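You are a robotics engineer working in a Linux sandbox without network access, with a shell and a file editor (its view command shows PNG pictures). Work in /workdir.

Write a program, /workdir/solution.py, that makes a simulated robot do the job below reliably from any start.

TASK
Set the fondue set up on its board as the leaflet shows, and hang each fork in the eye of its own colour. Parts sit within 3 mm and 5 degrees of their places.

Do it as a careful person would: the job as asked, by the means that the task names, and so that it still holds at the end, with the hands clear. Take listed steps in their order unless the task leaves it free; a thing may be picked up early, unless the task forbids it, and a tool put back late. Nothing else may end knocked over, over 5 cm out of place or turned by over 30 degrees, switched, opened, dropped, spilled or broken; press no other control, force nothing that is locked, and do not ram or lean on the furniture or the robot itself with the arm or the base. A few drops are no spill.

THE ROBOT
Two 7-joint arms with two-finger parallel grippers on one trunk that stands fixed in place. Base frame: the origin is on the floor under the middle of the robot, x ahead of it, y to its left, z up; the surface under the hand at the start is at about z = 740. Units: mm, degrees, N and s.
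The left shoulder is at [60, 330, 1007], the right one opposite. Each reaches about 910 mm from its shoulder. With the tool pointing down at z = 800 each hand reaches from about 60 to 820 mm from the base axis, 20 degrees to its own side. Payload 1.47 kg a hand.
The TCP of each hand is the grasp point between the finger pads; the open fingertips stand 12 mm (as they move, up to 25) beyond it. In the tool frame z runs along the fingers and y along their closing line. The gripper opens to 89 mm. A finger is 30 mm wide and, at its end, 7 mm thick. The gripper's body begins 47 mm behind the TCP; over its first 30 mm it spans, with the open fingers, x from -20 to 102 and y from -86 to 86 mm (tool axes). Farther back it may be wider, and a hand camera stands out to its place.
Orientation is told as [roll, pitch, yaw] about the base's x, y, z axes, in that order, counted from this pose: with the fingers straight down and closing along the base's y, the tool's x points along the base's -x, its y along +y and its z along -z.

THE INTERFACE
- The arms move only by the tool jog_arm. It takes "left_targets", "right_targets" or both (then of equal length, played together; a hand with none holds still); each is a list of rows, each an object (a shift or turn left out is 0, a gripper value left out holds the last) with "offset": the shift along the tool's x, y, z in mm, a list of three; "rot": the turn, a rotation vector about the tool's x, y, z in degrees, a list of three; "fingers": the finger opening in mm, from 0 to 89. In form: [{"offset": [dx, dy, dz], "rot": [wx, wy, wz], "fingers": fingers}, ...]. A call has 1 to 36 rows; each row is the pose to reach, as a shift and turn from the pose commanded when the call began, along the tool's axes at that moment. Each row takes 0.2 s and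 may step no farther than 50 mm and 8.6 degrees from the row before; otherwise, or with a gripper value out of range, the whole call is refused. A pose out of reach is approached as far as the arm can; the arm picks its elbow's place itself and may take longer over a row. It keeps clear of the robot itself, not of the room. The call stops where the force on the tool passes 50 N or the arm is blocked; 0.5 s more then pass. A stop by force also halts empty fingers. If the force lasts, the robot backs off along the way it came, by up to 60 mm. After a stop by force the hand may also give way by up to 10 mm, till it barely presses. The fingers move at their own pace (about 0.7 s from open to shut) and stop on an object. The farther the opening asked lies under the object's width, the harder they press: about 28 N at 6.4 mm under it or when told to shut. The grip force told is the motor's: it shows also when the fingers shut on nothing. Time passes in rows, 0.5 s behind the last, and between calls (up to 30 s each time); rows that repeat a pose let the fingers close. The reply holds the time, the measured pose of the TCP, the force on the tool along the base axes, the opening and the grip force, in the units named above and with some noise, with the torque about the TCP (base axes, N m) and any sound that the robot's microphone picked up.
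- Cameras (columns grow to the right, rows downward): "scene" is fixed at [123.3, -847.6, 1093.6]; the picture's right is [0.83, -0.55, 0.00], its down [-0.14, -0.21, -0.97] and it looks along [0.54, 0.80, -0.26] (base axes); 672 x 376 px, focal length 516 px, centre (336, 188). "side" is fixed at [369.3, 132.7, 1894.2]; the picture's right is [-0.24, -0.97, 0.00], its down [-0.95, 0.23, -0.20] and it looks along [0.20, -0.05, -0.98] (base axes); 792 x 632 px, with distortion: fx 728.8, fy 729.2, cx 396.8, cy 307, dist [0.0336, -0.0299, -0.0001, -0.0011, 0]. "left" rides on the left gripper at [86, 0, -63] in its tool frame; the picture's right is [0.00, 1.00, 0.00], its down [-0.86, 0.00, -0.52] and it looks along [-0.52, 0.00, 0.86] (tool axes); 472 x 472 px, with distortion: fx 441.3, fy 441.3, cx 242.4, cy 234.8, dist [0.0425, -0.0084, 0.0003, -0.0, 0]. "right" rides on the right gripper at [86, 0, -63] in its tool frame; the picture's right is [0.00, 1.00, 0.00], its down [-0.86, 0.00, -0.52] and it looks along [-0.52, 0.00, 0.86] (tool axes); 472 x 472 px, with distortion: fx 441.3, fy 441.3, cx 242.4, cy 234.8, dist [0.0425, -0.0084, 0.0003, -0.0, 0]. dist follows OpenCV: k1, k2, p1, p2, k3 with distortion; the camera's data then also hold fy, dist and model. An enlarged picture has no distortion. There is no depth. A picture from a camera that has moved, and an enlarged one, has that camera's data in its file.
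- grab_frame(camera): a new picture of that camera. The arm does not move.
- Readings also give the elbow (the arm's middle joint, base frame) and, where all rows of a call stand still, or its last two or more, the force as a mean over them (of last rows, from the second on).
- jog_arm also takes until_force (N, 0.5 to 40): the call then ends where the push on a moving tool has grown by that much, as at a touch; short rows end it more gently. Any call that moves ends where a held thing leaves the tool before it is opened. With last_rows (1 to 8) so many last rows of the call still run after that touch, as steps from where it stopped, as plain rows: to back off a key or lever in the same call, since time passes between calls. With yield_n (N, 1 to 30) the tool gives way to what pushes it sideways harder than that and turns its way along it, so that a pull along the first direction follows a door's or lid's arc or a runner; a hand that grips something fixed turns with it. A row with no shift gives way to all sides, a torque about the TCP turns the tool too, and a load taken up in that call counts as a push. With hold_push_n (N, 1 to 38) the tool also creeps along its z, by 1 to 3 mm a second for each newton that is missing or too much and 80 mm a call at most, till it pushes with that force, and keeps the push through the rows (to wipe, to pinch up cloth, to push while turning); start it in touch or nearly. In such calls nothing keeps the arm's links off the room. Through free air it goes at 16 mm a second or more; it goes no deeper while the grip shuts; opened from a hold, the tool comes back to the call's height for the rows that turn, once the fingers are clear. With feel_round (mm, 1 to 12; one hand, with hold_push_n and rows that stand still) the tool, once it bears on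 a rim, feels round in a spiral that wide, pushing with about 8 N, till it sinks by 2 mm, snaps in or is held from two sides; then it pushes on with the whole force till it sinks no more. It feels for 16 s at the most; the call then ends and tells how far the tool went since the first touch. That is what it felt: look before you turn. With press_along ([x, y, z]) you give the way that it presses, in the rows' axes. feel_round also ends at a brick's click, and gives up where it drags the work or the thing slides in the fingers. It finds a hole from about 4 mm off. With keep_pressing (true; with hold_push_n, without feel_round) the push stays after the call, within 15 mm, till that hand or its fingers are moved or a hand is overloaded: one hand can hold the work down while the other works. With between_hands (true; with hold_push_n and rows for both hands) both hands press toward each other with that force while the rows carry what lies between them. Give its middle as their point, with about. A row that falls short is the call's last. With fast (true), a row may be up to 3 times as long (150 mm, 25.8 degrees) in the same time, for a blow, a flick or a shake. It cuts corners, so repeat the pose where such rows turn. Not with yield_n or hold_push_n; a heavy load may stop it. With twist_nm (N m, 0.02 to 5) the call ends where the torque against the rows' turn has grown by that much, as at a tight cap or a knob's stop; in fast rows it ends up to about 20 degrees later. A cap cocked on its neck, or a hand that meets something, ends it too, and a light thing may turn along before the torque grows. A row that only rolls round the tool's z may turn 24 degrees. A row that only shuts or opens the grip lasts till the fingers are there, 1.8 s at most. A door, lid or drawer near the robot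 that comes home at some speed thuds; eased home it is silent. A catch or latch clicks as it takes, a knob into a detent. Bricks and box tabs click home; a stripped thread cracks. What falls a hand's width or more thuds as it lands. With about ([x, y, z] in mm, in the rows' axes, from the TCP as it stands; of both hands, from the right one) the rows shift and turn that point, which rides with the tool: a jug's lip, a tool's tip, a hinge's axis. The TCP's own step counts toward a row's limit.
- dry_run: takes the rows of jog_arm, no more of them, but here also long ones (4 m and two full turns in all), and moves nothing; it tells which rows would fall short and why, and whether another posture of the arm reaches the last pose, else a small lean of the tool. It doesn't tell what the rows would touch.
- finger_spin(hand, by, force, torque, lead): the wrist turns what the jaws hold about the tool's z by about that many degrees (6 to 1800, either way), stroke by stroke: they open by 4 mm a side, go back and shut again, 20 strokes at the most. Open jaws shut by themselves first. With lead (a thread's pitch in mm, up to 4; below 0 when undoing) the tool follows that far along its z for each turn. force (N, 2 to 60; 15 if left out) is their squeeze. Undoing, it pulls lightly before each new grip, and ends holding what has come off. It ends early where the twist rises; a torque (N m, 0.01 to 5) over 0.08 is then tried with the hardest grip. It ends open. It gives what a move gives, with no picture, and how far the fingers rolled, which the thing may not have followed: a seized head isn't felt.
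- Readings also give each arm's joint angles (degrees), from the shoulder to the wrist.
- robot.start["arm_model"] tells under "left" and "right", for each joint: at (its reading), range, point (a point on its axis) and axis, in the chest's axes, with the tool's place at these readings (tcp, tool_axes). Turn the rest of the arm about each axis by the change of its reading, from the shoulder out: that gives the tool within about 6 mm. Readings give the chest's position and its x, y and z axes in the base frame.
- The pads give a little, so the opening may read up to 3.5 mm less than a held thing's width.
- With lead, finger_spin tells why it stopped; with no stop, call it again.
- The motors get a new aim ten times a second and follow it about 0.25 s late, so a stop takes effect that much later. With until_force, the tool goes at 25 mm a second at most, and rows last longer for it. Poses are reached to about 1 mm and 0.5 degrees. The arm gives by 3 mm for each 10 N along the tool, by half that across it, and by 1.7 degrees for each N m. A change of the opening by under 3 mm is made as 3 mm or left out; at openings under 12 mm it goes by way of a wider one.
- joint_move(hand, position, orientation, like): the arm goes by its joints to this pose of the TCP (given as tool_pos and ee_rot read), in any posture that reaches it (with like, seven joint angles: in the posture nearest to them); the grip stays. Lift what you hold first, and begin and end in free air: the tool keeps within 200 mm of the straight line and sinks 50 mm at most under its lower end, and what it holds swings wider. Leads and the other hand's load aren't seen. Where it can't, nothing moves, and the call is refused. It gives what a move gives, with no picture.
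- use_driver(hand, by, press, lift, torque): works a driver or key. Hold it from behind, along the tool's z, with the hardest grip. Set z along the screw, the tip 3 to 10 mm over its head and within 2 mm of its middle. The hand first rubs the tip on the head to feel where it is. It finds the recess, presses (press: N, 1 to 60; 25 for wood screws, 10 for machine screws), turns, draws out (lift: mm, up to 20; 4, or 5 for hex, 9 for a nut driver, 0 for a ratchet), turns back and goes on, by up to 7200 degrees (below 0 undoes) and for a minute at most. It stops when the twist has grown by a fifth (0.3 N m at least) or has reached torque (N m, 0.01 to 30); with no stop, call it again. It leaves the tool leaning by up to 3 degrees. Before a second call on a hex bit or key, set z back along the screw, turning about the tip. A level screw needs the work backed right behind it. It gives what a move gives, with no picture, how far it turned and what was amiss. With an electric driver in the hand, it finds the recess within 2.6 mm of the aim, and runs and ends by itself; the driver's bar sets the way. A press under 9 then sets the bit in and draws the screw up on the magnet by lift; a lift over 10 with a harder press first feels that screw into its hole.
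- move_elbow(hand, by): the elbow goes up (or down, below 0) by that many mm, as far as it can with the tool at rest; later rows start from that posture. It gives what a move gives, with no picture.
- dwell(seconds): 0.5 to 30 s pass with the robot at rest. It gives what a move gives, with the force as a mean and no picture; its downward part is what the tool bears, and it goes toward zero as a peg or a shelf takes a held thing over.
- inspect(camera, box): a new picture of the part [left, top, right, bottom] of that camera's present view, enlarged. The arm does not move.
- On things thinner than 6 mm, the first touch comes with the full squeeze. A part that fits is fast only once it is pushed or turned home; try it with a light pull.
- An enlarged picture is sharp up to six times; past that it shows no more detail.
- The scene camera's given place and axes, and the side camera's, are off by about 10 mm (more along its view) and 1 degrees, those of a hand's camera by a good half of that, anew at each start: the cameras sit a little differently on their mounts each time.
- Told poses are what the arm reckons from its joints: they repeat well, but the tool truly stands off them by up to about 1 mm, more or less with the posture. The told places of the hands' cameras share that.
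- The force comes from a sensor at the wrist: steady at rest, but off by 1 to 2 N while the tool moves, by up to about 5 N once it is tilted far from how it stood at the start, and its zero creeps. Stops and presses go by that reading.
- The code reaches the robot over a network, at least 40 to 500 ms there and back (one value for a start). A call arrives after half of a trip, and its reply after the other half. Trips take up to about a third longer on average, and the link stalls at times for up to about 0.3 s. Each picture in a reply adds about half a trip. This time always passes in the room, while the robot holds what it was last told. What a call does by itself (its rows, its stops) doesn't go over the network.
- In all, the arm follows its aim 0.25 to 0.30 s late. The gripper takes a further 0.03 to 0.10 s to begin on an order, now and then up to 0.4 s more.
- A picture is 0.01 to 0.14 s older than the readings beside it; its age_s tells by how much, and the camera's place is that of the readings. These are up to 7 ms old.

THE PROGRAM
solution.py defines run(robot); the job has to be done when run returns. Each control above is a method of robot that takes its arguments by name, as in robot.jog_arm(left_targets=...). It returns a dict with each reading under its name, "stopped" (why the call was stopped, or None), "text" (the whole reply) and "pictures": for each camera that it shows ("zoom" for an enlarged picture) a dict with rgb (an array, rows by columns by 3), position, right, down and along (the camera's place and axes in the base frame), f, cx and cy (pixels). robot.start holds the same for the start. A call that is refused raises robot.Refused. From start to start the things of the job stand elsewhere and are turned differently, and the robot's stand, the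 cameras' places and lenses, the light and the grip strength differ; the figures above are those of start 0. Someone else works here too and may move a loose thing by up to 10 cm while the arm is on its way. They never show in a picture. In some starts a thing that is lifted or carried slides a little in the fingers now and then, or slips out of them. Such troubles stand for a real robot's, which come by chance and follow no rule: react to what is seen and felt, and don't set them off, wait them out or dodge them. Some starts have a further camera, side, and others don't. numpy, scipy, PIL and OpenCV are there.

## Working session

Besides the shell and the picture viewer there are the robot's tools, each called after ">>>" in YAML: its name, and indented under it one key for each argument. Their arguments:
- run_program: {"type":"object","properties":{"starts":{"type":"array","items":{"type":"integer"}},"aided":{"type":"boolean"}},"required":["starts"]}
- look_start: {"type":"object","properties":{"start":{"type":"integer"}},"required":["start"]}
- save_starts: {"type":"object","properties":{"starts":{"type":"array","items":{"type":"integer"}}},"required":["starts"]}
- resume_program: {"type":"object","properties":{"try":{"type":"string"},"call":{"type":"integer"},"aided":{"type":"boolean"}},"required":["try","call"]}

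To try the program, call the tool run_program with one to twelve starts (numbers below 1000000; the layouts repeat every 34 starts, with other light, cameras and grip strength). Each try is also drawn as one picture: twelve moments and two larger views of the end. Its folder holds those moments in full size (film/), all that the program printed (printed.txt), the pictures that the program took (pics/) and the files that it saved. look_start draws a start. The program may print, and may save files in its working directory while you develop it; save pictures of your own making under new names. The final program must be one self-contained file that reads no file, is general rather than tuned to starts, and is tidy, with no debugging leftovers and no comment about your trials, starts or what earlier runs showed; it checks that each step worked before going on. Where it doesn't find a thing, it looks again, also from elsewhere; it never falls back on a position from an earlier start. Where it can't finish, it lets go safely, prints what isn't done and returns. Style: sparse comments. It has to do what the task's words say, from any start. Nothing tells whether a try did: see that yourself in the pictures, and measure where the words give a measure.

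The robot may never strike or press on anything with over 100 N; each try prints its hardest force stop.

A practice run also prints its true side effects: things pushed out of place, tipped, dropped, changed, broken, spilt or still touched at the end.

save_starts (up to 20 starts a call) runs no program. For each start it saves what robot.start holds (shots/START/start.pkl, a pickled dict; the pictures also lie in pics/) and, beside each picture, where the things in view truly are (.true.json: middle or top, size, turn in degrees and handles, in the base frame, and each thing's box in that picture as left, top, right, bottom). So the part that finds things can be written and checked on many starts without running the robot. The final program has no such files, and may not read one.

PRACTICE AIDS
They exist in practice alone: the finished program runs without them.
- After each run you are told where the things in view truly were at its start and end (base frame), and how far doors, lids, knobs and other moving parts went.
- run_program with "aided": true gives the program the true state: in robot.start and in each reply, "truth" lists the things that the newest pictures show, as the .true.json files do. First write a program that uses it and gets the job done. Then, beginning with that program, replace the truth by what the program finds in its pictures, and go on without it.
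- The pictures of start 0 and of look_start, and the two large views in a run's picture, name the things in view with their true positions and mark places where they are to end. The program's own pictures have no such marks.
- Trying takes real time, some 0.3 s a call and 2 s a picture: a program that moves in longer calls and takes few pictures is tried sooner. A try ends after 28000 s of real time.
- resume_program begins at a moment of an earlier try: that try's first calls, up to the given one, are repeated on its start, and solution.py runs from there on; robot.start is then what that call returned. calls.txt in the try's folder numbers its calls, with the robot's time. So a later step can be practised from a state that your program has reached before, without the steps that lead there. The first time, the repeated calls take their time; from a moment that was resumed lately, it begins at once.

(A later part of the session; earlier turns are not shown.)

```bash
cd /workdir; cat src/f_job.py
```

```text
# ---------------------------------------------------------------- the job

# Where a camera stands to look over the table: x, y to the hand's own side, tilt of the tool.
STATIONS = [(480, 440, 33), (600, 430, 48), (600, 100, 48), (480, 100, 33)]
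MORE_STATIONS = [(420, 270, 28), (450, 600, 36), (600, 560, 52), (630, 270, 52), (540, 0, 36)]
UNSEEN_ROOM = [prism(shift(650), TABLE + 170, half=(500, 900))]
LOOK_BACK = 70.0
BOARD_DISTANCE = 310.0


@dataclass
class Finding:
    seen: Sighting
    looks: Shape
    board: np.ndarray
    views: list


class Room:
    """What is known of the table, and the looking that keeps it true."""

    def __init__(self, robot):
        readings = dict(robot.start)
        self.hands = left, right = Hand(robot, readings, "left"), Hand(robot, readings, "right")
        left.other, right.other = right, left
        self.parked, self.things = set(), []
        self.board = self.leaflet = None
        self.slat = None  # as it was laid out
        self.brink = 0.0  # x of the table's front edge
        self.surveyed = self.board_in_doubt = self.slat_in_doubt = False

    def pose_of(self, thing):
        return thing.pose if thing.sits is None else self.board @ thing.sits

    def fixtures(self):
        board, behind = self.board, self.leaflet @ shift(250)
        return [prism(board @ shift(-100), TABLE + BOARD_TOP, half=(155, 85)), prism(board, TABLE + EYE_TOP, 47),
                prism(behind, TABLE + 265, half=(250, 210), lean=LEAFLET_LEAN),
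                *[prism(board @ shift(*at), TABLE + 38, 11) for at in SOCKETS]]

    def obstacles(self, but=None):
        if self.leaflet is None:
            return UNSEEN_ROOM
        obstacles = self.fixtures() + ([] if self.surveyed else [prism(shift(650), TABLE + 90, half=(500, 900))])
        for thing in self.things:
            obstacles += thing.holder
            if thing is not but and self.pose_of(thing) is not None:
                bears = thing.sits is not None and thing.kind.radius > 10
                obstacles += thing.kind.prisms(self.pose_of(thing), 10 if bears else 0)
        return obstacles

    def placed(self, board):
        return [(thing.kind.shape, board @ thing.sits) for thing in self.things if thing.sits is not None]

    def scene(self):
        """The edges of the board and of all that is in place on it."""
        scene = BOARD_EDGES
        for shape, pose in self.placed(np.eye(4)):
            scene = scene.joined(shape, pose)
        return scene

    def go(self, plan, load=np.zeros((0, 4))):
        if plan is None:
            raise OutOfReach("no arm gets there")
        if not plan.hand.other.busy:
            self.park(plan.hand.other)
        self.parked.discard(plan.hand)
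        plan.hand.travel(plan.posture, self.obstacles(), load, self.brink)

    def park(self, hand):
        if hand not in self.parked:
            pose = shift(330, hand.side * 560, 1080) @ pointing(hand.side * 20, 10)
            plan = choose([(0, hand, None, [pose, pose])], [1], 89, self.obstacles())
            if plan is None:
                raise Setback(f"the {hand.name} hand has no place to wait")
            hand.travel(plan.posture, self.obstacles())
            self.parked.add(hand)

    def view_from(self, options):
        """A picture from the best of the options (cost, hand, pose) that an arm gets to."""
        options = [(cost, hand, pose, [shift(z=40) @ pose, pose]) for cost, hand, pose in options]
        for _ in range(3):
            plan = choose(options, [1], 89, grown(self.obstacles(), 15, 15))
            if plan is None:
                break
            with suppress(OutOfReach):
                self.go(plan)
                if plan.hand.opening < 80:
                    plan.hand.fingers(89)
                plan.hand.move(plan.choice)
                return plan.hand.look()
            options = [option for option in options
                       if option[1] is not plan.hand or apart(option[2], plan.choice)[1] > 20]
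        raise OutOfReach("no camera gets there")

    def viewpoints(self, target, distance, hands, bearing, tilt):
        return [(0.12 * abs(swing - bearing) + 0.35 * abs(lean - tilt) + 30 * (1 - near) + 4 * (hand in self.parked),
                 hand, viewpoint(target, pointing(hand.bearing(frame(target)) + swing, lean), near * distance))
                for hand in hands or self.hands for swing in range(-75, 76, 15)
                for lean in (10, 22, 33, 45, 58) for near in (1, 0.85)]

    def view_of(self, target, distance, hands=None, bearing=0, tilt=33):
        return self.view_from(self.viewpoints(target, distance, hands, bearing, tilt))

    def station_views(self, stations):
        for hand in sorted(self.hands, key=lambda hand: hand in self.parked):
            for x, y, tilt in stations:
                poses = [shift(x - back, hand.side * y, 1180) @ pointing(0, tilt) @ frame(-CAMERA[:3, 3])
                         for back in (0, 30, 60)]
                with suppress(OutOfReach):
                    yield self.view_from([(8 * i, hand, pose) for i, pose in enumerate(poses)])

    def views_round(self, hints):
        for distance, hint in itertools.product((300, 420), hints):
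            with suppress(OutOfReach):
                yield self.view_of((*hint[:2, 3], TABLE + 20), distance)

    def survey(self):
        views = list(self.station_views(STATIONS))
        for hand in self.hands:
            hand.balance = np.median([white_balance(view) for view in views if view.hand is hand], 0)
        self.find_board(views)
        self.find_leaflet(views)
        for hand in sorted(self.hands, key=lambda hand: hand in self.parked):
            self.calibrate(hand)
            hand.mount = hand.mount @ squint([view for view in views if view.hand is hand], BOARD_DISTANCE)
        self.find_leaflet(views)
        self.brink = table_edge(views)
        self.things = fondue_set(self.board)
        self.identify(views)
        if any(thing.pose is None for thing in self.things):
            self.identify(views + list(self.station_views(MORE_STATIONS)))
        legs = [thing for thing in self.things if thing.looks is LEG_IN_BLOCK]
        for leg, pose in zip(legs, sorted((leg.pose for leg in legs), key=lambda pose: offset(pose, self.board))):
            self.note(leg, pose, leg.looks, views)
        self.surveyed = True

    def find_board(self, views):
        """Searches the views, and then from elsewhere, for the board with all that is in place on it."""
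        looks = replace(self.scene(), paint=BOARD.paint)
        further = ([view] for view in self.station_views(MORE_STATIONS[::-1] + STATIONS))
        for batch in itertools.chain([views], further):
            sightings = [seen for view in batch for seen in search(view, looks, shift(z=TABLE), 2)]
            best = max(sightings, key=lambda seen: seen.quality, default=None)
            if best and best.quality > 0.55:
                self.board = best.pose
                return
        raise Setback("the board is not to be seen")

    def board_view(self, hands=None, bearing=0, tilt=33):
        return self.view_of(apply(self.board, [(-85, 0, 80)])[0], BOARD_DISTANCE, hands, bearing, tilt)

    def refind_board(self, thing):
        """The thing may be lying in its place, so what it would hide there does not count."""
        view, others = self.board_view(), [(thing.kind.shape, self.board @ thing.place)]
        if self.track_board(view, 12, others).edges < 0.5:
            self.find_board([view])
        views = [self.board_view(bearing=bearing) for bearing in (-45, 45)]
        others = [(thing.kind.shape, self.board @ thing.place)]
        board = self.follow_board(views[-1], 12, others)
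        self.board = refine(views, BOARD, board, level(BOARD, 3, 1), board @ shift(-100), others + self.placed(board))
        self.board_in_doubt = False

    def find_leaflet(self, views):
        behind = shift(self.board[0, 3] + 180, self.board[1, 3], TABLE)
        stages = [((160, 330, 24), (10, 15, 4)), ((12, 20, 4), (2, 4, 1))]
        self.leaflet = best_painted(views, LEAFLET, behind, stages)[0]

    def calibrate(self, hand):
        """Finds how the camera sits on this hand, from several views of the board."""
        for _ in range(4):
            views, poses = [], []
            for bearing, tilt in ((0, 33), (60, 33), (0, 58), (-60, 33), (0, 10)):
                view = self.board_view([hand], bearing, tilt)
                seen = track(view, BOARD, self.board, level(BOARD, 22, 4, 12), (10, 10, 10, 1, 1, 3))
                if seen.edges < 0.5:
                    self.find_board([view])
                    break
                views.append(view)
                poses.append(seen.pose)
            else:
                board, correction, misfit = calibrate(views, BOARD, poses, self.board)
                if misfit < 1.3:
                    self.board, hand.mount = board, hand.mount @ correction
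                    return
        raise Setback(f"the {hand.name} camera's views of the board disagree")

    def track_board(self, view, span, others):
        spread = level(BOARD, span / 2, span / 8)
        return track(view, self.scene(), self.board, level(BOARD, span, span / 4), spread, view.middle, others, 120)

    def follow_board(self, view, span, others):
        seen = self.track_board(view, span, others)
        if seen.edges < 0.36:
            self.board_in_doubt = True
            raise Setback("the board has been moved")
        return seen.pose

    def measure_board(self, view, others):
        """Where a picture shows the board. In the end only its own edges count, as the parts on it have play."""
        board = self.follow_board(view, 6, others)
        if offset(board @ inverse(self.board) @ view.middle, view.middle) > 3.5:
            self.board, self.board_in_doubt = board, True
        return refine([view], BOARD, board, level(BOARD, 1, 0.4), view.middle, others + self.placed(board))

    def weighed(self, board, kind):
        """Between what was known of the board and what is seen now; a wide part hides much of it."""
        return between(self.board, board, [0.4 if kind.radius > 60 else 0.8])[0]

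    def taken(self):
        return self.fixtures() + [prism for thing in self.things if self.pose_of(thing) is not None
                                  for prism in thing.kind.prisms(self.pose_of(thing))]

    def oriented(self, views, kind, pose, margin=0.0):
        """The pose; or, of a lying rod, the pose end for end if the pictures show it so."""
        if not (kind.rod and lies(pose)):
            return pose
        pivot, ways = shift(z=kind.centre), []
        for swing in (0, 180):
            poses = np.array([pose @ pivot @ turn("x", swing + angle) @ inverse(pivot) for angle in range(-3, 4)])
            scores = sum(view.edge_score(poses, *view.facing(kind.rod.tail, poses[3], 2), 1.5) for view in views)
            overhangs = kind.axis(poses[3], 2)[:, 0].min() < self.brink - 30
            ways.append((scores.max() - 0.5 * overhangs, poses[scores.argmax()]))
        return ways[1][1] if ways[1][0] > ways[0][0] + margin else pose

    def identify(self, views):
        """Gives each thing that is not yet in sight the best free sighting of its kind, as it is laid out."""
        missing, found = [thing for thing in self.things if thing.pose is None], []
        for kind, view in itertools.product(dict.fromkeys(thing.kind for thing in missing), views):
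            rest, looks = kind.rests[0]
            for seen in search(view, looks, rest, 5 if kind.shape is LEG else 2, self.taken()):
                pose = self.oriented(views, kind, seen.pose)
                found.append((0.6 * agreement(views, looks, pose).quality + 0.4 * seen.quality, kind, pose, looks))
        for score, kind, pose, looks in sorted(found, key=lambda entry: -entry[0]):
            thing = next((thing for thing in missing if thing.kind is kind and thing.pose is None), None)
            if thing and score > 0.6 and room_gaps(pose[None, :3, 3] + (0, 0, 5), 0, self.taken())[0] > 3:
                self.note(thing, pose, looks, views)

    def note(self, thing, pose, looks, views):
        """Records where a loose thing is, and what it rests on."""
        thing.pose, thing.looks = pose, looks
        if looks is LEG_IN_BLOCK:
            thing.holder = [prism(pose, TABLE + 25, 28)]
        elif thing.kind.hangs and not self.surveyed:
            thing.holder = [rod(*apply(pose, ends), radius, TABLE + top) for ends, radius, top in RACK_PARTS]
        elif thing.kind.shape is RING and (thing.holder or not self.surveyed):
            with suppress(Setback):
                slat = self.find_slat(views, pose, 91)
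                thing.holder = [prism(slat, TABLE + 12, half=(60, 19))]
                self.slat = slat if self.slat is None else self.slat

    def find_slat(self, views, near, span):
        stages = [((span, span, 90), (7, 7, 9)), ((6, 6, 8), (2, 2, 2))]
        slat, score = best_painted(views, SLAT, shift(*near[:2, 3], TABLE), stages, self.brink + 15)
        if score < 0.72:
            raise Setback("the slat is not to be seen")
        return slat

    def rests(self, thing):
        return thing.kind.rests + [(shift(z=TABLE + thing.place[2, 3]), thing.kind.shape.bare)]

    def find(self, thing, hints):
        """Looks for a thing until there is no doubt; if doubt remains, the likeliest finding is taken."""
        best, trust = None, 0.0
        for finding in filter(None, self.findings(thing, hints)):
            seated = thing.kind.rod is not None and thing.fits(finding.seen.pose, finding.board)
            let_downs = sum(offset(finding.seen.pose, pose) < 15 for pose in thing.blanks)
            merit = (finding.seen.edges + 0.1 * seated) * 0.85 ** let_downs
            if merit > trust:
                best, trust = finding, merit
            if trust > thing.kind.sure:
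                break
        if best is None:
            raise DeadEnd("it is not to be seen")
        if not thing.settle(best.seen.pose, best.board):
            self.note(thing, best.seen.pose, best.looks, best.views)

    def findings(self, thing, hints):
        """Examines the thing's place, what may be it round the hints, and then what may be it all over the table."""
        kind, place, tried = thing.kind, self.board @ thing.place, []
        if any(offset(hint, place) < 110 for hint in hints):
            with suppress(OutOfReach):
                yield self.examine(thing, [(turned_like(place, hints[-1], kind.period), kind.shape.bare)])
        for view in itertools.chain(self.views_round(hints), self.station_views(STATIONS + MORE_STATIONS)):
            guesses = self.guesses(thing, view)
            for middle in [kind.middle(pose) for pose, _ in guesses[:4]]:
                if all(length(middle - other) > 30 for other in tried):
                    tried.append(middle)
                    here = [guess for guess in guesses if length(kind.middle(guess[0]) - middle) <= 30]
< truncated lines 292-568 >
...k("it has been moved")
        tool = thing.pose @ grip.pose
        hand.move(tool @ shift(z=-42))
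        if hand.feel(tool, 5, 4) and apart(hand.pose, tool)[0] > 6:
            raise Setback(f"the fingers met something {apart(hand.pose, tool)[0]:.0f} mm short of it")
        hand.fingers(0)
        if grip.rough:
            hand.width = hand.gap
        if not hand.holds:
            raise Setback(f"the fingers closed to {hand.gap:.0f} mm")
        held = inverse(hand.pose) @ thing.pose
        return shift(y=inverse(grip.pose)[1, 3] - held[1, 3]) @ held

    def carry(self, hand, kind, held, way):
        """The ring goes in short stretches: once it tips between the pads, it would sweep the table."""
        for stretch in np.split(way, (1, 2, 4, 6) if kind.shape is RING else ()):
            hand.move(*stretch @ inverse(held), pace=25)
            if not hand.holds:
                raise Setback("it has slipped")
            if kind.shape is RING and trails(hand.look(), kind, held):
                self.withdraw(hand)
                raise Setback("it has tipped between the pads")

    def measure_held(self, view, kind, held):
        """Where the held thing is; it may have slid between the pads."""
        shape, pads = kind.shape.bare, view.tool @ shift(z=16)
        span, spread = (2, 1.5, 2, 0, 0, 0), np.array([1, 1, 1, 0.4, 1.2, 0.4])
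        if kind.period:  # pinched at its rim, it droops and swings
            span, spread = (0, 0, 2, 4, 0, 6), np.array([0.5, 1, 1, 2.5, 1.2, 3])
        firm = track(view, shape, view.tool @ held, span, spread, pads, lever=50).pose
        spread = np.maximum(spread, (3, 0, 3, 0, 3, 0))
        slid = track(view, shape, firm, (13, 0, 13, 0, 14, 0), spread, pads, lever=50).pose
        merit, doubt = partial(view.evidence, shape, par=0.1), 0.07 * len(view.outline(shape, firm)[0])
        if kind.rod:
            slid = swung(view, kind, slid, merit)
        behind = [(Backdrop(view.facing(self.scene(), self.board, 2)[0]), self.board)]
        return slid if merit(slid, behind) > merit(firm, behind) + doubt else firm

    def measure_fork(self, view, kind, held, board):
        """The handle's end shows where a held fork is, but only an enlarged picture of the rest how it leans."""
        pads, spread = view.tool @ shift(z=16), (3, 1, 3, 0.4, 1, 0.4)
        squared = held @ turn("z", yaw_of(inverse(held)))  # two flats of the handle lie on the pads
        pose = track(view, FORK_END, view.tool @ squared, (13, 0, 13, 0, 0, 0), spread, pads).pose
        ends = view.project(kind.axis(pose, 2))
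        half = np.ptp(ends, axis=0).max() / 2 + 52
        middle = np.clip(ends.mean(0) - (0, 8), half, view.size - half)
        close = view.hand.look(np.r_[middle - half, middle + half].astype(int).tolist())
        pose = track(close, FORK_END, pose, (1, 0.5, 1, 0, 0, 0), spread, pads).pose
        ray = unit(kind.axis(pose, 2)[1] - close.camera[:3, 3])
        merit = partial(close.evidence, FORK_BODY, others=[(EYE_RIMS, board)], step=0.35, par=0.1)
        fits = [swung(close, kind, shift(*depth * ray) @ pose, merit) for depth in range(-9, 10, 3)]
        pose = max(fits, key=lambda fit: close.evidence(kind.shape, fit, [(EYE_RIMS, board)]) + merit(fit))
        needed = np.clip(0.3 * len(close.outline(FORK_BODY, pose)[0]), 10, 28)
        if merit(pose, others=()) < needed or judge(close, FORK_END, pose).edges < 0.45:
            raise Setback("it cannot be made out between the pads")
        return close, pose

    def sight(self, hand, thing, held, board=None):
        """Measures the held thing, in the tool's frame, and the board with one look."""
        kind, view = thing.kind, hand.look()
        if kind.hangs:
            close, pose = self.measure_fork(view, kind, held, self.board if board is None else board)
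        else:
            close, pose = view, self.measure_held(view, kind, held)
        seen = inverse(view.tool) @ pose
        others = [(kind.shape, pose)]
        if board is None:
            return seen, self.measure_board(view, others)
        span, spread = level(BOARD, 2 * kind.hangs, 0), level(BOARD, 0.5, 0.1)
        return seen, track(close, BOARD_EDGES, board, span, spread, close.middle, others + self.placed(board)).pose

    def witness(self, hand, thing, held):
        """Measures the held pot against the board with the other hand's camera, which sees more of it."""
        kind, pose, arm = thing.kind, hand.pose @ held, [(Balls(hand.balls()), np.eye(4))]
        others, marks = arm + [(self.scene(), self.board)], [apply(pose, points) for _, points in POT.bare.paint]
        options = [(cost + sum(40 * hidden(points, tool @ CAMERA, others).mean() for points in marks), other, tool)
                   for cost, other, tool in self.viewpoints(kind.middle(pose), 330, [hand.other], 0, 58)]
        thing.pose = pose
        try:
            view = self.view_from(options)
        finally:
            self.park(hand.other)
            thing.pose = None
        looks = POT_BODY if hidden(marks[-1], view.camera, others).mean() > 0.7 else POT.bare
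        seen = judge(view, looks, locate([view], looks, pose, kind.centre, 0, others), others)
        if seen.edges < 0.65 or seen.share < 0.4:
            raise OutOfReach("the other hand has no view of it")
        if looks is POT_BODY:  # the handle is hidden, but the pads still have the same spot of the rim
            before, now = (apply(inverse(each) @ hand.pose, [(0, 0, 16)])[0] for each in (pose, seen.pose))
            seen.pose = seen.pose @ turn("z", np.degrees(np.arctan2(now[1], now[0]) - np.arctan2(before[1], before[0])))
        board = self.measure_board(view, arm + [(looks, seen.pose)])
        return inverse(hand.pose) @ self.board @ inverse(board) @ seen.pose, self.board

    def lower(self, hand, kind, tool):
        """Goes down until the thing bears, and past a catch; gives how far above the tool's pose it ends."""
        for force in (kind.weight + 3, kind.weight + 8):
            stages = [(kind.engage - 25, 1.5), (8, 5)] * (kind.engage > 40) + [(-5 - force, 1.5)]
            if not any(hand.feel(shift(z=height) @ tool, force, pace)
                       for height, pace in stages if tool[2, 3] + height < hand.aim[2, 3]):
                self.board_in_doubt = True
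                raise Setback("nothing bears it in its place")
            if not hand.holds:
                raise Setback("it slipped out")
            high = hand.pose[2, 3] - tool[2, 3]
            if not 2.2 < high < min(kind.engage + 1, 100):
                break
        return high

    def deliver(self, hand, thing, held):
        """Brings the held thing from above its place into it; gives its pose."""
        kind = thing.kind
        snug = min(max(kind.engage / 2, kind.engage - 7), 15)
        held, board = self.sight(hand, thing, held)
        for attempt in range(3):
            for again in (True, False):
                goal = turned_like(self.weighed(board, kind) @ thing.place, hand.pose @ held, kind.period)
                hand.move(shift(z=kind.engage + 10) @ goal @ inverse(held), pace=25)
                if again:
                    held, board = self.sight(hand, thing, held, board)
                    hand.aim = hand.pose
                if again and kind.shape is POT:
                    with suppress(OutOfReach):
                        held, board = self.witness(hand, thing, held)
            miss = goal @ shift(*spot(120 * attempt, min(attempt, 1)))
            if self.lower(hand, kind, miss @ inverse(held)) <= snug:
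                return goal
            hand.move(at_height(hand.aim, (goal @ inverse(held))[2, 3] + kind.engage + 10), pace=15)
        self.board_in_doubt = True
        raise Setback("it does not go in")

    def let_go(self, hand, thing, pose):
        hand.fingers(hand.width + 10)
        hand.move(*self.leave_keys(thing, pose, hand.aim)[1:])

    def transfer(self, thing):
        """One try at bringing a loose thing into its place, or to a spot from which that can be done."""
        kind, direct = thing.kind, self.plan_direct(thing)
        detour = self.plan_stopover(thing) if direct is None or len(thing.misses) % 4 == 3 else None
        if not (direct or detour) and lies(thing.pose):
            detour = self.plan_rescue(thing)
        plan = detour or direct
        if plan is None:
            raise DeadEnd("no hand can take it to its place")
        hand, (grip, way, end), planned = plan.hand, plan.choice, thing.pose
        thing.misses.append((hand, planned @ grip.pose))
        thing.blanks.append(planned)
        held = self.pick(plan, thing)
        thing.blanks.clear()
        origin, thing.pose, lifted = thing.pose, None, None
        way = np.array([origin @ inverse(planned) @ way[0], *way[1:]])
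        try:
            self.carry(hand, kind, held, way)
            if detour:
                self.set_down(hand, thing, end, held)
                thing.misses.clear()
                return self.find(thing, [end])
            if lies(origin):
                lifted = Plan(hand, None, hand.posture)
                self.go(self.plan_stand(hand, thing, grip), kind.balls(held))
            goal = self.deliver(hand, thing, held)
        except Setback:
            self.slat_in_doubt = self.slat is not None
            hand.call("dwell", seconds=1)
            if hand.holds:
                self.take_back(hand, thing, held, way, lifted)
                self.set_down(hand, thing, origin, held)
            elif hand.pinches:
                self.find_room(hand, thing, held)
            raise
        self.let_go(hand, thing, goal)
        thing.placings += 1
        if kind.shape is POT or not self.verify(hand.look(), thing, goal):
            self.find(thing, [goal])

    def take_back(self, hand, thing, held, way, lifted):
        """Retraces the way of the held thing; lifted is where a rod was before it was stood up."""
        pose, clear = hand.aim @ held, self.board @ thing.place @ shift(z=thing.kind.engage + 30)
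        if offset(pose, clear) < 20 and pose[2, 3] < clear[2, 3]:
            hand.move(at_height(pose, clear[2, 3]) @ inverse(held), pace=25)
        if lifted:
            self.go(lifted, thing.kind.balls(held))
        nearest = length((way - hand.aim @ held)[:, :3, 3]).argmin()
        hand.move(*way[nearest::-1] @ inverse(held), pace=25)

    def find_room(self, hand, thing, held):
        """Takes a thing that has swung between the pads over a free spot. A ring on edge is leaned right side up."""
        lean = turn("x", -50 * np.sign(held[1, 3]) * (thing.kind.shape is RING))
        tools = [(0.5 * i, goal @ shift(z=30) @ pointing(bearing, 0) @ lean @ shift(z=-thing.kind.sweep))
                 for i, goal in enumerate(self.free_spots(thing, 0, hand.pose)) for bearing in range(-180, 180, 30)]
        options = [(cost, hand, shift(z=90) @ tool, [shift(z=90) @ tool, shift(z=-25) @ tool]) for cost, tool in tools]
        plan = choose(options, [3], hand.gap + 11, self.obstacles())
        self.go(plan, np.array([(0, 0, thing.kind.sweep, thing.kind.sweep)]))
        hand.move(plan.choice, pace=25)

    def set_down(self, hand, thing, pose, held):
        tool = pose @ inverse(held)
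        hand.move(shift(z=35) @ tool, pace=25)
        hand.feel(shift(z=-14 - thing.kind.weight) @ tool, thing.kind.weight + 3)
        self.let_go(hand, thing, pose)

    def withdraw(self, hand):
        """Puts down whatever the fingers are shut on, and rises into free air."""
        if hand.busy:
            if hand.pinches:
                hand.feel(at_height(hand.aim, TABLE + 25), 6, 5)
            hand.fingers(hand.gap + 11)
        for back in (0, 50):
            with suppress(Setback):
                pose = hand.aim @ shift(z=-back)
                return hand.move(pose, at_height(pose, max(pose[2, 3], TABLE + 250)), pace=25)

    def fit(self, thing):
        """Brings the thing into its place, with several tries; gives what is amiss, or None."""
        hints, trouble, patience = [], None, 16
        while patience > 0:
            patience -= 1
            try:
                if self.board_in_doubt:
                    self.refind_board(thing)
                if self.pose_of(thing) is None:
                    self.find(thing, hints)
                if thing.sits is None:
                    hints, trouble = [thing.pose], "it sits badly"
                    self.transfer(thing)
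                if thing.sits is not None:
                    return None
            except Setback as setback:
                trouble, thing.pose = setback, None
                patience -= 3 * isinstance(setback, DeadEnd)
                for hand in set(self.hands) - self.parked:
                    hints = [hand.pose] + hints[-1:]
                    self.withdraw(hand)
        return trouble

    def put_slat_back(self):
        """A part that slips may knock the ring's slat aside; tells whether it ends where it was laid out."""
        grips = [Grip(0.35 * tilt, pinch(bearing, tilt, 2, 11, 38), 38, 56) for bearing in (0, 180) for tilt in (0, 20)]
        slat = Thing("slat", Kind(SLAT, 63, (0, 12), 12, 0, grips, []), inverse(self.board) @ self.slat, looks=SLAT)
        next(thing for thing in self.things if thing.kind.shape is RING).holder = []
        for distance in (340, 440) * 4:
            try:
                slat.pose = self.find_slat([self.view_of(self.slat[:3, 3], distance)], self.slat, 182)
                if offset(slat.pose, self.slat) < 35 and abs(wrap(yaw_of(slat.pose) - yaw_of(self.slat), 180)) < 20:
                    return True
                plan = self.plan_carry(slat, self.slat, 180, grips)
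                if plan:
                    held, (_, way, end) = self.pick(plan, slat), plan.choice
                    self.carry(plan.hand, slat.kind, held, way)
                    self.set_down(plan.hand, slat, end, held)
            except Setback:
                for hand in set(self.hands) - self.parked:
                    self.withdraw(hand)
        return False

    def work(self):
        self.survey()
        for thing in self.things:
            trouble = self.fit(thing)
            if trouble:
                print(f"The {thing.name} is not in place: {trouble}")
                if not thing.kind.hangs:
                    break
        if self.slat_in_doubt and not self.put_slat_back():
            print("The ring's slat could not be put back.")


def run(robot):
    job = Job(robot)
    try:
        job.work()
    except Setback as setback:
        print("Stopped:", setback)
    for hand in sorted(job.hands, key=lambda hand: hand in job.parked):
        with suppress(Setback):
            job.park(hand)
    undone = [thing.name for thing in job.things if thing.sits is None] if job.things else ["everything"]
    print("Not done: " + ", ".join(undone) if undone else "The fondue set is up.")
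```

```bash
cd /workdir; sed -n 288,572p src/f_job.py
```

```text
            for middle in [kind.middle(pose) for pose, _ in guesses[:4]]:
                if all(length(middle - other) > 30 for other in tried):
                    tried.append(middle)
                    here = [guess for guess in guesses if length(kind.middle(guess[0]) - middle) <= 30]
                    with suppress(OutOfReach):
                        yield self.examine(thing, here, [view])

    def guesses(self, thing, view, near=None):
        """(pose, looks) of what may be the thing in this picture, the likeliest first."""
        sightings = [(seen.quality + 0.1 * self.borne(thing, seen.pose), seen.pose, looks)
                     for rest, looks in self.rests(thing) for seen in search(view, looks, rest, 2, self.taken(), near)
                     if seen.edges > 0.37 and self.possible(thing, seen.pose)]
        return [guess for merit, *guess in sorted(sightings, key=lambda entry: -entry[0]) if merit > 0.64]

    def examine(self, thing, guesses, earlier=()):
        """Looks from two sides at guesses (pose, looks) for one spot; gives a finding if the thing may be there."""
        pose, looks = guesses[0]
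        kind, board = thing.kind, self.board
        target, distance = kind.middle(pose), 230 + 0.5 * kind.sweep
        first = self.view_of(target, distance, None, -45, 58)
        views = [*earlier, first, self.view_of(target, distance, [first.hand], 45, 58)]
        if offset(pose, board @ thing.place) < 40:
            board = self.measure_board(views[-1], [(looks, pose)])
            others = [(looks, pose)] + self.placed(board)
            board = at_height(refine(views[-2:], BOARD, board, (3, 3, 3, 0, 0, 0.5), frame(target), others), TABLE)
        others, bare = [(self.scene(), board)], kind.shape.bare
        free = locate(views, looks, pose, kind.centre, 35 if earlier else 6, others)
        if earlier and not kind.rod:
            guesses = guesses + [guess for view in views[1:] for guess in self.guesses(thing, view, target)[:2]]
        roughs = [free] + [guess[0] for guess in guesses]
        fits = [(1 if self.borne(thing, fit) else 0.85, fit, own)
                for fit, own in self.at_rest(views, thing, roughs, others)]
        if self.borne(thing, free) and not any(alike(fit[1], free, kind.centre, 6, 2.5) for fit in fits):
            fits.append((0.8 if kind.rod else 0.9, free, replace(looks.bare, contrast=1)))
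        fits = [(weight * sum(view.evidence(bare, fit, others) for view in views),
                 agreement(views, own if own.contrast < 1 else own.bare, fit, others), own)
                for weight, fit, own in fits if self.possible(thing, fit)]
        fits = [fit for fit in fits if fit[1].edges > 0.8 * kind.sure and fit[1].quality > 0.6]
        if not fits:
            return None
        _, seen, looks = max(fits, key=lambda fit: fit[0])
        return Finding(replace(seen, pose=self.oriented(views, kind, kind.unrolled(seen.pose))), looks, board, views)

    def at_rest(self, views, thing, roughs, others):
        """(pose, looks) for each usual way of lying that looks like one of the rough poses."""
        kind, place, tried = thing.kind, self.board @ thing.place, []
        for rough, (rest, looks) in itertools.product(roughs, self.rests(thing)):
            centre, height = (rough @ shift(z=kind.centre))[None, :3, 3], (rest @ shift(z=kind.centre))[2, 3]
            at = views[0].ground(views[0].project(centre), height)[0]
            pose = standing(*at[:2], 0, yaw_of(kind.unrolled(rough))) @ rest
            sunk = offset(pose, place) < 10 and 1 < place[2, 3] - pose[2, 3] < 10
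            known = any(own is looks and max(apart(other, pose)) < 2 for other, own in tried)
            if alike(pose, rough, kind.centre, 25, 12) and not sunk and not known:
                tried.append((pose, looks))
                pose = track(views[-1], looks, pose, level(looks, 4, 2), level(looks, 2, 2), others=others).pose
                yield refine(views, looks, pose, level(looks, 2, 2), frame(kind.middle(pose)), others), looks

    def borne(self, thing, pose):
        """Whether the thing could rest so: not in the table, and not in the air."""
        kind = thing.kind
        axis, girth = kind.axis(pose, 12), (2 if kind.hangs else kind.radius) * np.sin(np.radians(lean_of(pose)))
        heights = axis[:, 2] - girth - TABLE
        propped = room_gaps(axis, kind.radius, self.obstacles(but=thing)).min() < 8
        return heights.min() > -4 - girth / 2 and (propped or (heights.max() < 12 if kind.rod else heights.min() < 5))

    def possible(self, thing, pose):
        """Whether the pose is over the table, and not that of another thing, a fixture or a picture on the leaflet."""
        kind, (board, tree, leaflet, *others) = thing.kind, self.fixtures()
        middle, axis = kind.middle(pose), kind.axis(pose, 12)
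        steep_fork = kind.hangs and abs(lean_of(pose) - 90) > 30  # the leaflet's margin looks like one
        others += grown([leaflet], 20 * steep_fork)
        loose = [other for other in self.things if other is not thing and other.sits is None and other.pose is not None]
        others += [prism for other in loose for prism in other.kind.prisms(other.pose)]
        if (middle[0] < self.brink - 25 or room_gaps(axis + (0, 0, 5), 0, [board]).min() <= 0
                or room_gaps(middle[None], min(9, kind.radius - 6), others)[0] <= 0
                or (not kind.rod and room_gaps(middle[None] * (1, 1, 0), 5, [tree])[0] <= 0)):
            return False
        return not any(other.kind is kind and length(kind.middle(self.board @ other.sits) - middle) < 10
                       for other in self.things if other.sits is not None)

    def confirm(self, view, thing, span):
        """Measures a loose thing anew."""
        looks, others = thing.looks, [(self.scene(), self.board)]
        seen = track(view, looks, thing.pose, level(looks, span, span / 2), level(looks, 3, 2), others=others)
        alright = seen.edges > 0.4 if seen.paint > 0.5 else seen.edges > 0.7 and not thing.kind.hangs
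        if not alright or self.oriented([view], thing.kind, seen.pose, 0.15) is not seen.pose:
            raise Setback("it is not as it was")
        thing.pose = seen.pose

    def verify(self, view, thing, pose):
        """Whether one picture leaves no doubt that the thing sits in its place, near this pose."""
        looks = thing.kind.shape.bare
        board = self.weighed(self.measure_board(view, [(looks, pose)]), thing.kind)
        others = [(self.scene(), board)]
        seen = track(view, looks, pose, level(looks, 3, 4), level(looks, 2, 2), others=others)
        free = track(view, looks, seen.pose, (8, 8, 6, 0, 0, 0), (4, 4, 4, 5, 5, 3), others=others)
        return seen.edges > max(0.5, free.edges - 0.06) and seen.paint > 0.45 and thing.settle(seen.pose, board)


def alike(a, b, centre, distance, angle):
    """Whether two poses have nearly the same axis, and the same point at this height on it."""
    relative = inverse(a @ shift(z=centre)) @ b @ shift(z=centre)
    return length(relative[:3, 3]) < distance and lean_of(relative) < angle


def swung(view, kind, pose, merit):
    """The best fit of a held rod that has swung between the pads; the pose has its upper end about right."""
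    end = frame(kind.axis(pose, 2)[1], view.tool[:3, :3])
    poses = swings(end, pose, np.outer(np.arange(-18, 18, 0.5), (0, 0, 0, 0, 1, 0)))
    return refine([view], kind.shape, max(poses, key=merit), (3, 1, 3, 0.4, 2, 0.4), end)


def trails(view, kind, held):
    """Whether a thing that is held by its rim has tipped so far that it touches down."""
    pads = view.tool @ shift(z=12) @ turn("y", np.degrees(np.arctan2(held[0, 2], held[2, 2])))
    pose = track(view, kind.shape.bare, view.tool @ held, (0, 0, 0, 44, 12, 6), (3, 3, 3, 3, 3, 3), pads, lever=50).pose
    return lean_of(pose) > 14 and pose[2, 3] - kind.depth(pose) < TABLE + 18


def likeness(a, b):
    """From 1 for two poses of the tool that put the fingers in the same places, down to 0."""
    tips = (apply(a, [(0, 0, 22)]) - apply(b, [(0, 0, 22)]))[0] * (1, 1, 4)
    return ramp(length(tips) + 40 * length(np.cross(a[:3, 1], b[:3, 1])) + 15 * length(a[:3, 2] - b[:3, 2]), 40, 0)


def carry_way(start, goal, radius, obstacles, hazard):
    """Points for the underside of a load. They keep it low and over bare table, where a fall does little harm."""
    t, aside = np.linspace(0, 1, 9)[:, None], unit(np.cross(goal - start, (0, 0, 1)))
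    ways = np.array([start + (goal - start) * t + aside * 3 * t * (1 - t) * (a + (b - a) * t)
                     for a, b in itertools.product(range(-300, 301, 60), repeat=2)]) * (1, 1, 0)
    steps, levels = np.diff(ways, axis=1), TABLE + np.arange(45, 330, 10)
    ground = ways[:, :-1, None] + steps[:, :, None] * np.linspace(0, 1, 4)[:, None]
    points = ground[..., None, :] + np.outer(levels, (0, 0, 1))
    clear = (room_gaps(points, 22, grown(obstacles, radius)) > 0) & (room_gaps(points + (0, 0, 150), 95, obstacles) > 0)
    heights = levels[(~clear[..., :-1]).sum(-1).max(-1)]
    risks = 60 * (room_gaps(ground, radius, obstacles) < 10) + hazard(ground)
    best = (length(steps) * (heights - TABLE + 30 + risks.mean(-1))).sum(1).argmin()
    ways[best, :, 2] = np.maximum(np.r_[start[2], heights[best]], np.r_[heights[best], goal[2]])
    return ways[best]


class Job(Room):
    """Puts the things in their places."""

    def pick_keys(self, thing, grip):
        tool = thing.pose @ grip.pose
        return [thing.kind.viewpoint(thing.pose, tool), tool @ shift(z=-LOOK_BACK), tool]

    def leave_keys(self, thing, goal, tool):
        return [tool, tool @ shift(z=-45), thing.kind.viewpoint(goal, tool)]

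    def usable(self, thing, grips):
        """(cost, hand, grip) for the grips that keep the fingers off the table; what has failed costs more."""
        def dread(hand, tool):
            return sum(5 * (other is hand) + 20 * likeness(tool, failed) for other, failed in thing.misses)

        return [(grip.cost + 3 * (hand in self.parked) + dread(hand, thing.pose @ grip.pose), hand, grip)
                for hand in self.hands for grip in grips if grip.clears(thing.pose)]

    def liftable(self, thing, grips):
        options = [(cost, hand, None, [*self.pick_keys(thing, grip), shift(z=50) @ thing.pose @ grip.pose])
                   for cost, hand, grip in self.usable(thing, grips)]
        return choose(options, [2, 3, 2], grips[0].opening, self.obstacles(but=thing)) is not None

    def hazard(self, ground):
        """How hard it would be to get back a thing that fell at these points."""
        far = np.min([length(ground[..., :2] - hand.shoulder[:2]) for hand in self.hands], 0)
        return 200 * ramp(ground[..., 0], self.brink + 150, self.brink + 40) + 100 * ramp(far, 620, 780)

    def plan_direct(self, thing):
        if not lies(thing.pose):
            return self.plan_carry(thing, self.board @ thing.place, thing.kind.period, thing.kind.grips)
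        return self.plan_lift(thing) if thing.kind.rod else None

    def plan_carry(self, thing, goal, period, grips):
        """One of the grips, and a way to the goal; this may be turned about the vertical by whole periods."""
        kind, start, obstacles, options = thing.kind, thing.pose, self.obstacles(but=thing), []
        attitudes = between(start, turn("z", yaw_of(start) - yaw_of(goal)) @ goal, np.minimum(np.arange(9) / 4, 1))
        hang, sweep = max(map(kind.depth, attitudes)), max(kind.sweep, lies(start) * np.abs(kind.extent).max())
        ends = start[:3, 3] + (0, 0, 50 - hang), goal[:3, 3] + (0, 0, min(kind.engage, 25) + 35 - hang)
        points = carry_way(*ends, sweep, obstacles, self.hazard)

        @cache
        def way(spin, lift):
            return np.array([frame(point + (0, 0, hang + lift), (turn("z", spin * i / 8) @ attitude)[:3, :3])
                             for i, (point, attitude) in enumerate(zip(points, attitudes))])

        for cost, hand, grip in self.usable(thing, grips):
            tool, natural = start @ grip.pose, hand.bearing(goal) - hand.bearing(start)
            swing = abs(wrap(yaw_of(tool) + 180 - hand.bearing(tool)))
            if (swing > 100 and lean_of(tool) < 165 and lean_of(start) < 5) or not grip.clears(goal):
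                continue
            first, pick = wrap(yaw_of(goal) - yaw_of(start), period) if period else natural, self.pick_keys(thing, grip)
            for spin in [first + n * (period or 30) for n in range(-2, 3) if abs(first + n * period) < 280]:
                end = at_height(way(spin, 0)[-1], goal[2, 3])
                leave, bother = self.leave_keys(thing, end, end @ grip.pose), 0.04 * swing + 0.03 * abs(spin - natural)
                options += [(cost + bother + 0.3 * lift, hand, (grip, way(spin, lift), end),
                             [*pick, *way(spin, lift) @ grip.pose, *leave]) for lift in (0, 80)]
        return choose(options, [2, 3, 2] + [2] * 8 + [2, 2, 2], grips[0].opening, obstacles)

    def plan_lift(self, thing):
        """A grip on a lying rod, for a hand that can also stand it in its place."""
        grips, options = thing.kind.rod.end_grips, []
        for (cost, hand, grip), outwards in itertools.product(self.usable(thing, grips), (0, -70, 90)):
            raised = shift(*spot(hand.bearing(thing.pose), outwards), 170) @ thing.pose
            way = [shift(z=50) @ thing.pose, raised]
            keys = self.pick_keys(thing, grip) + [pose @ grip.pose for pose in way]
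            risk = max(0, self.brink + 90 - raised[0, 3]) / 5 + abs(outwards) / 40
            options.append((cost + risk, hand, (grip, way, None), keys))
        while options:
            plan = choose(options, [2, 3, 2, 4], grips[0].opening, self.obstacles(but=thing))
            if plan is None or self.plan_stand(plan.hand, thing, plan.choice[0]):
                return plan
            options = [option for option in options if option[1] is not plan.hand]
        return None

    def plan_stand(self, hand, thing, grip):
        """A side from which to bring the thing, upright, over its place."""
        place, obstacles, options = self.board @ thing.place, self.obstacles(but=thing), []
        for swing in range(-105, 106, 15):
            goal = standing(*place[:3, 3], hand.bearing(place) + swing + 180)
            above = shift(z=thing.kind.engage + 10) @ goal
            before = above @ shift(120, 0, 30)
            tips = segment(*[apply(pose, [(0, 0, thing.kind.extent[0])])[0] for pose in (before, above)], 20)
            if room_gaps(tips, 0, obstacles).min() > 8:
                keys = [before @ grip.pose, above @ grip.pose] + self.leave_keys(thing, goal, goal @ grip.pose)
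                options.append((0.1 * abs(swing), hand, None, keys))
        return choose(options, [3, 5, 2, 2], grip.opening, obstacles)

    def free_spots(self, thing, lean, near):
        """Some poses on the table, with this lean, that are clear of everything; the handiest come first."""
        kind, obstacles, spots, chosen = thing.kind, self.obstacles(but=thing), [], []
        for x, y in itertools.product(range(400, 700, 30), range(-540, 541, 30)):
            goal = shift(x, y, TABLE + kind.depth(turn("y", lean))) @ turn("y", -lean)
            free = room_gaps(kind.axis(goal, 8) * (1, 1, 0), kind.sweep, obstacles).min()
            if free > 22 and x > self.brink + 100:
                spots.append((np.hypot(x - 530, abs(y) - 330) + 0.3 * offset(goal, near) - 9 * min(free, 40), goal))
        for _, goal in sorted(spots, key=lambda entry: entry[0]):
            if all(offset(goal, other) > 80 for other in chosen):
                chosen.append(goal)
        return chosen

    def plan_stopover(self, thing):
        """A way to a spot from which the thing can go on. A tipped part is righted as far as a hand can turn it."""
        kind, start, lean = thing.kind, thing.pose, lean_of(thing.pose)
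        families, stages = [kind.grips], [(0, 0, 0)]
        if kind.rod and (kind.hangs or lean > 8):
            families = kind.lying_grips
            stages = [(90, 360, roll) for roll in ((0, 45, -45, 90, -90) if lean < 70 else (0,))]
        elif lies(start):
            families = kind.lying_grips
            stages = [(to, 90, 0) for to in (0, 20, 40, 90) if 45 < lean - to < 112] + [(lean, 360, 0)]
        for to, period, roll in stages:
            thing.pose = start @ turn("z", roll)
            handy = [grips for grips in families if self.liftable(thing, grips)]
            for goal in self.free_spots(thing, to, start):
                plans = [self.plan_carry(thing, goal, period, grips) for grips in handy]
                plan = max(filter(None, plans), key=lambda plan: plan.score, default=None)
                if plan and ((to and not kind.rod) or self.plan_direct(replace(thing, pose=plan.choice[2], misses=[]))):
                    return plan
        thing.pose = start
        return None

    def plan_rescue(self, thing):
        """Any way of getting a lying thing out of a corner and onto open table."""
        kind, pose = thing.kind, thing.pose
        handy = (grips for grips in [*kind.lying_grips, *kind.rough_grips(pose)] if self.liftable(thing, grips))
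        goals = self.free_spots(thing, lean_of(pose), pose)
        return next(filter(None, (self.plan_carry(thing, goal, 0, grips) for grips in handy for goal in goals)), None)

    def pick(self, plan, thing):
        """Takes the thing; gives its pose in the tool's frame."""
        hand, grip, planned = plan.hand, plan.choice[0], thing.pose
        self.go(plan)
        hand.width = grip.width
        hand.fingers(grip.opening)
        for step, span in enumerate((12, 5)):
            hand.move(self.pick_keys(thing, grip)[step])
            self.confirm(hand.look(), thing, span)
        if offset(thing.pose, planned) > 9:
            raise Setback("it has been moved")
        tool = thing.pose @ grip.pose
        hand.move(tool @ shift(z=-42))
        if hand.feel(tool, 5, 4) and apart(hand.pose, tool)[0] > 6:
            raise Setback(f"the fingers met something {apart(hand.pose, tool)[0]:.0f} mm short of it")
```

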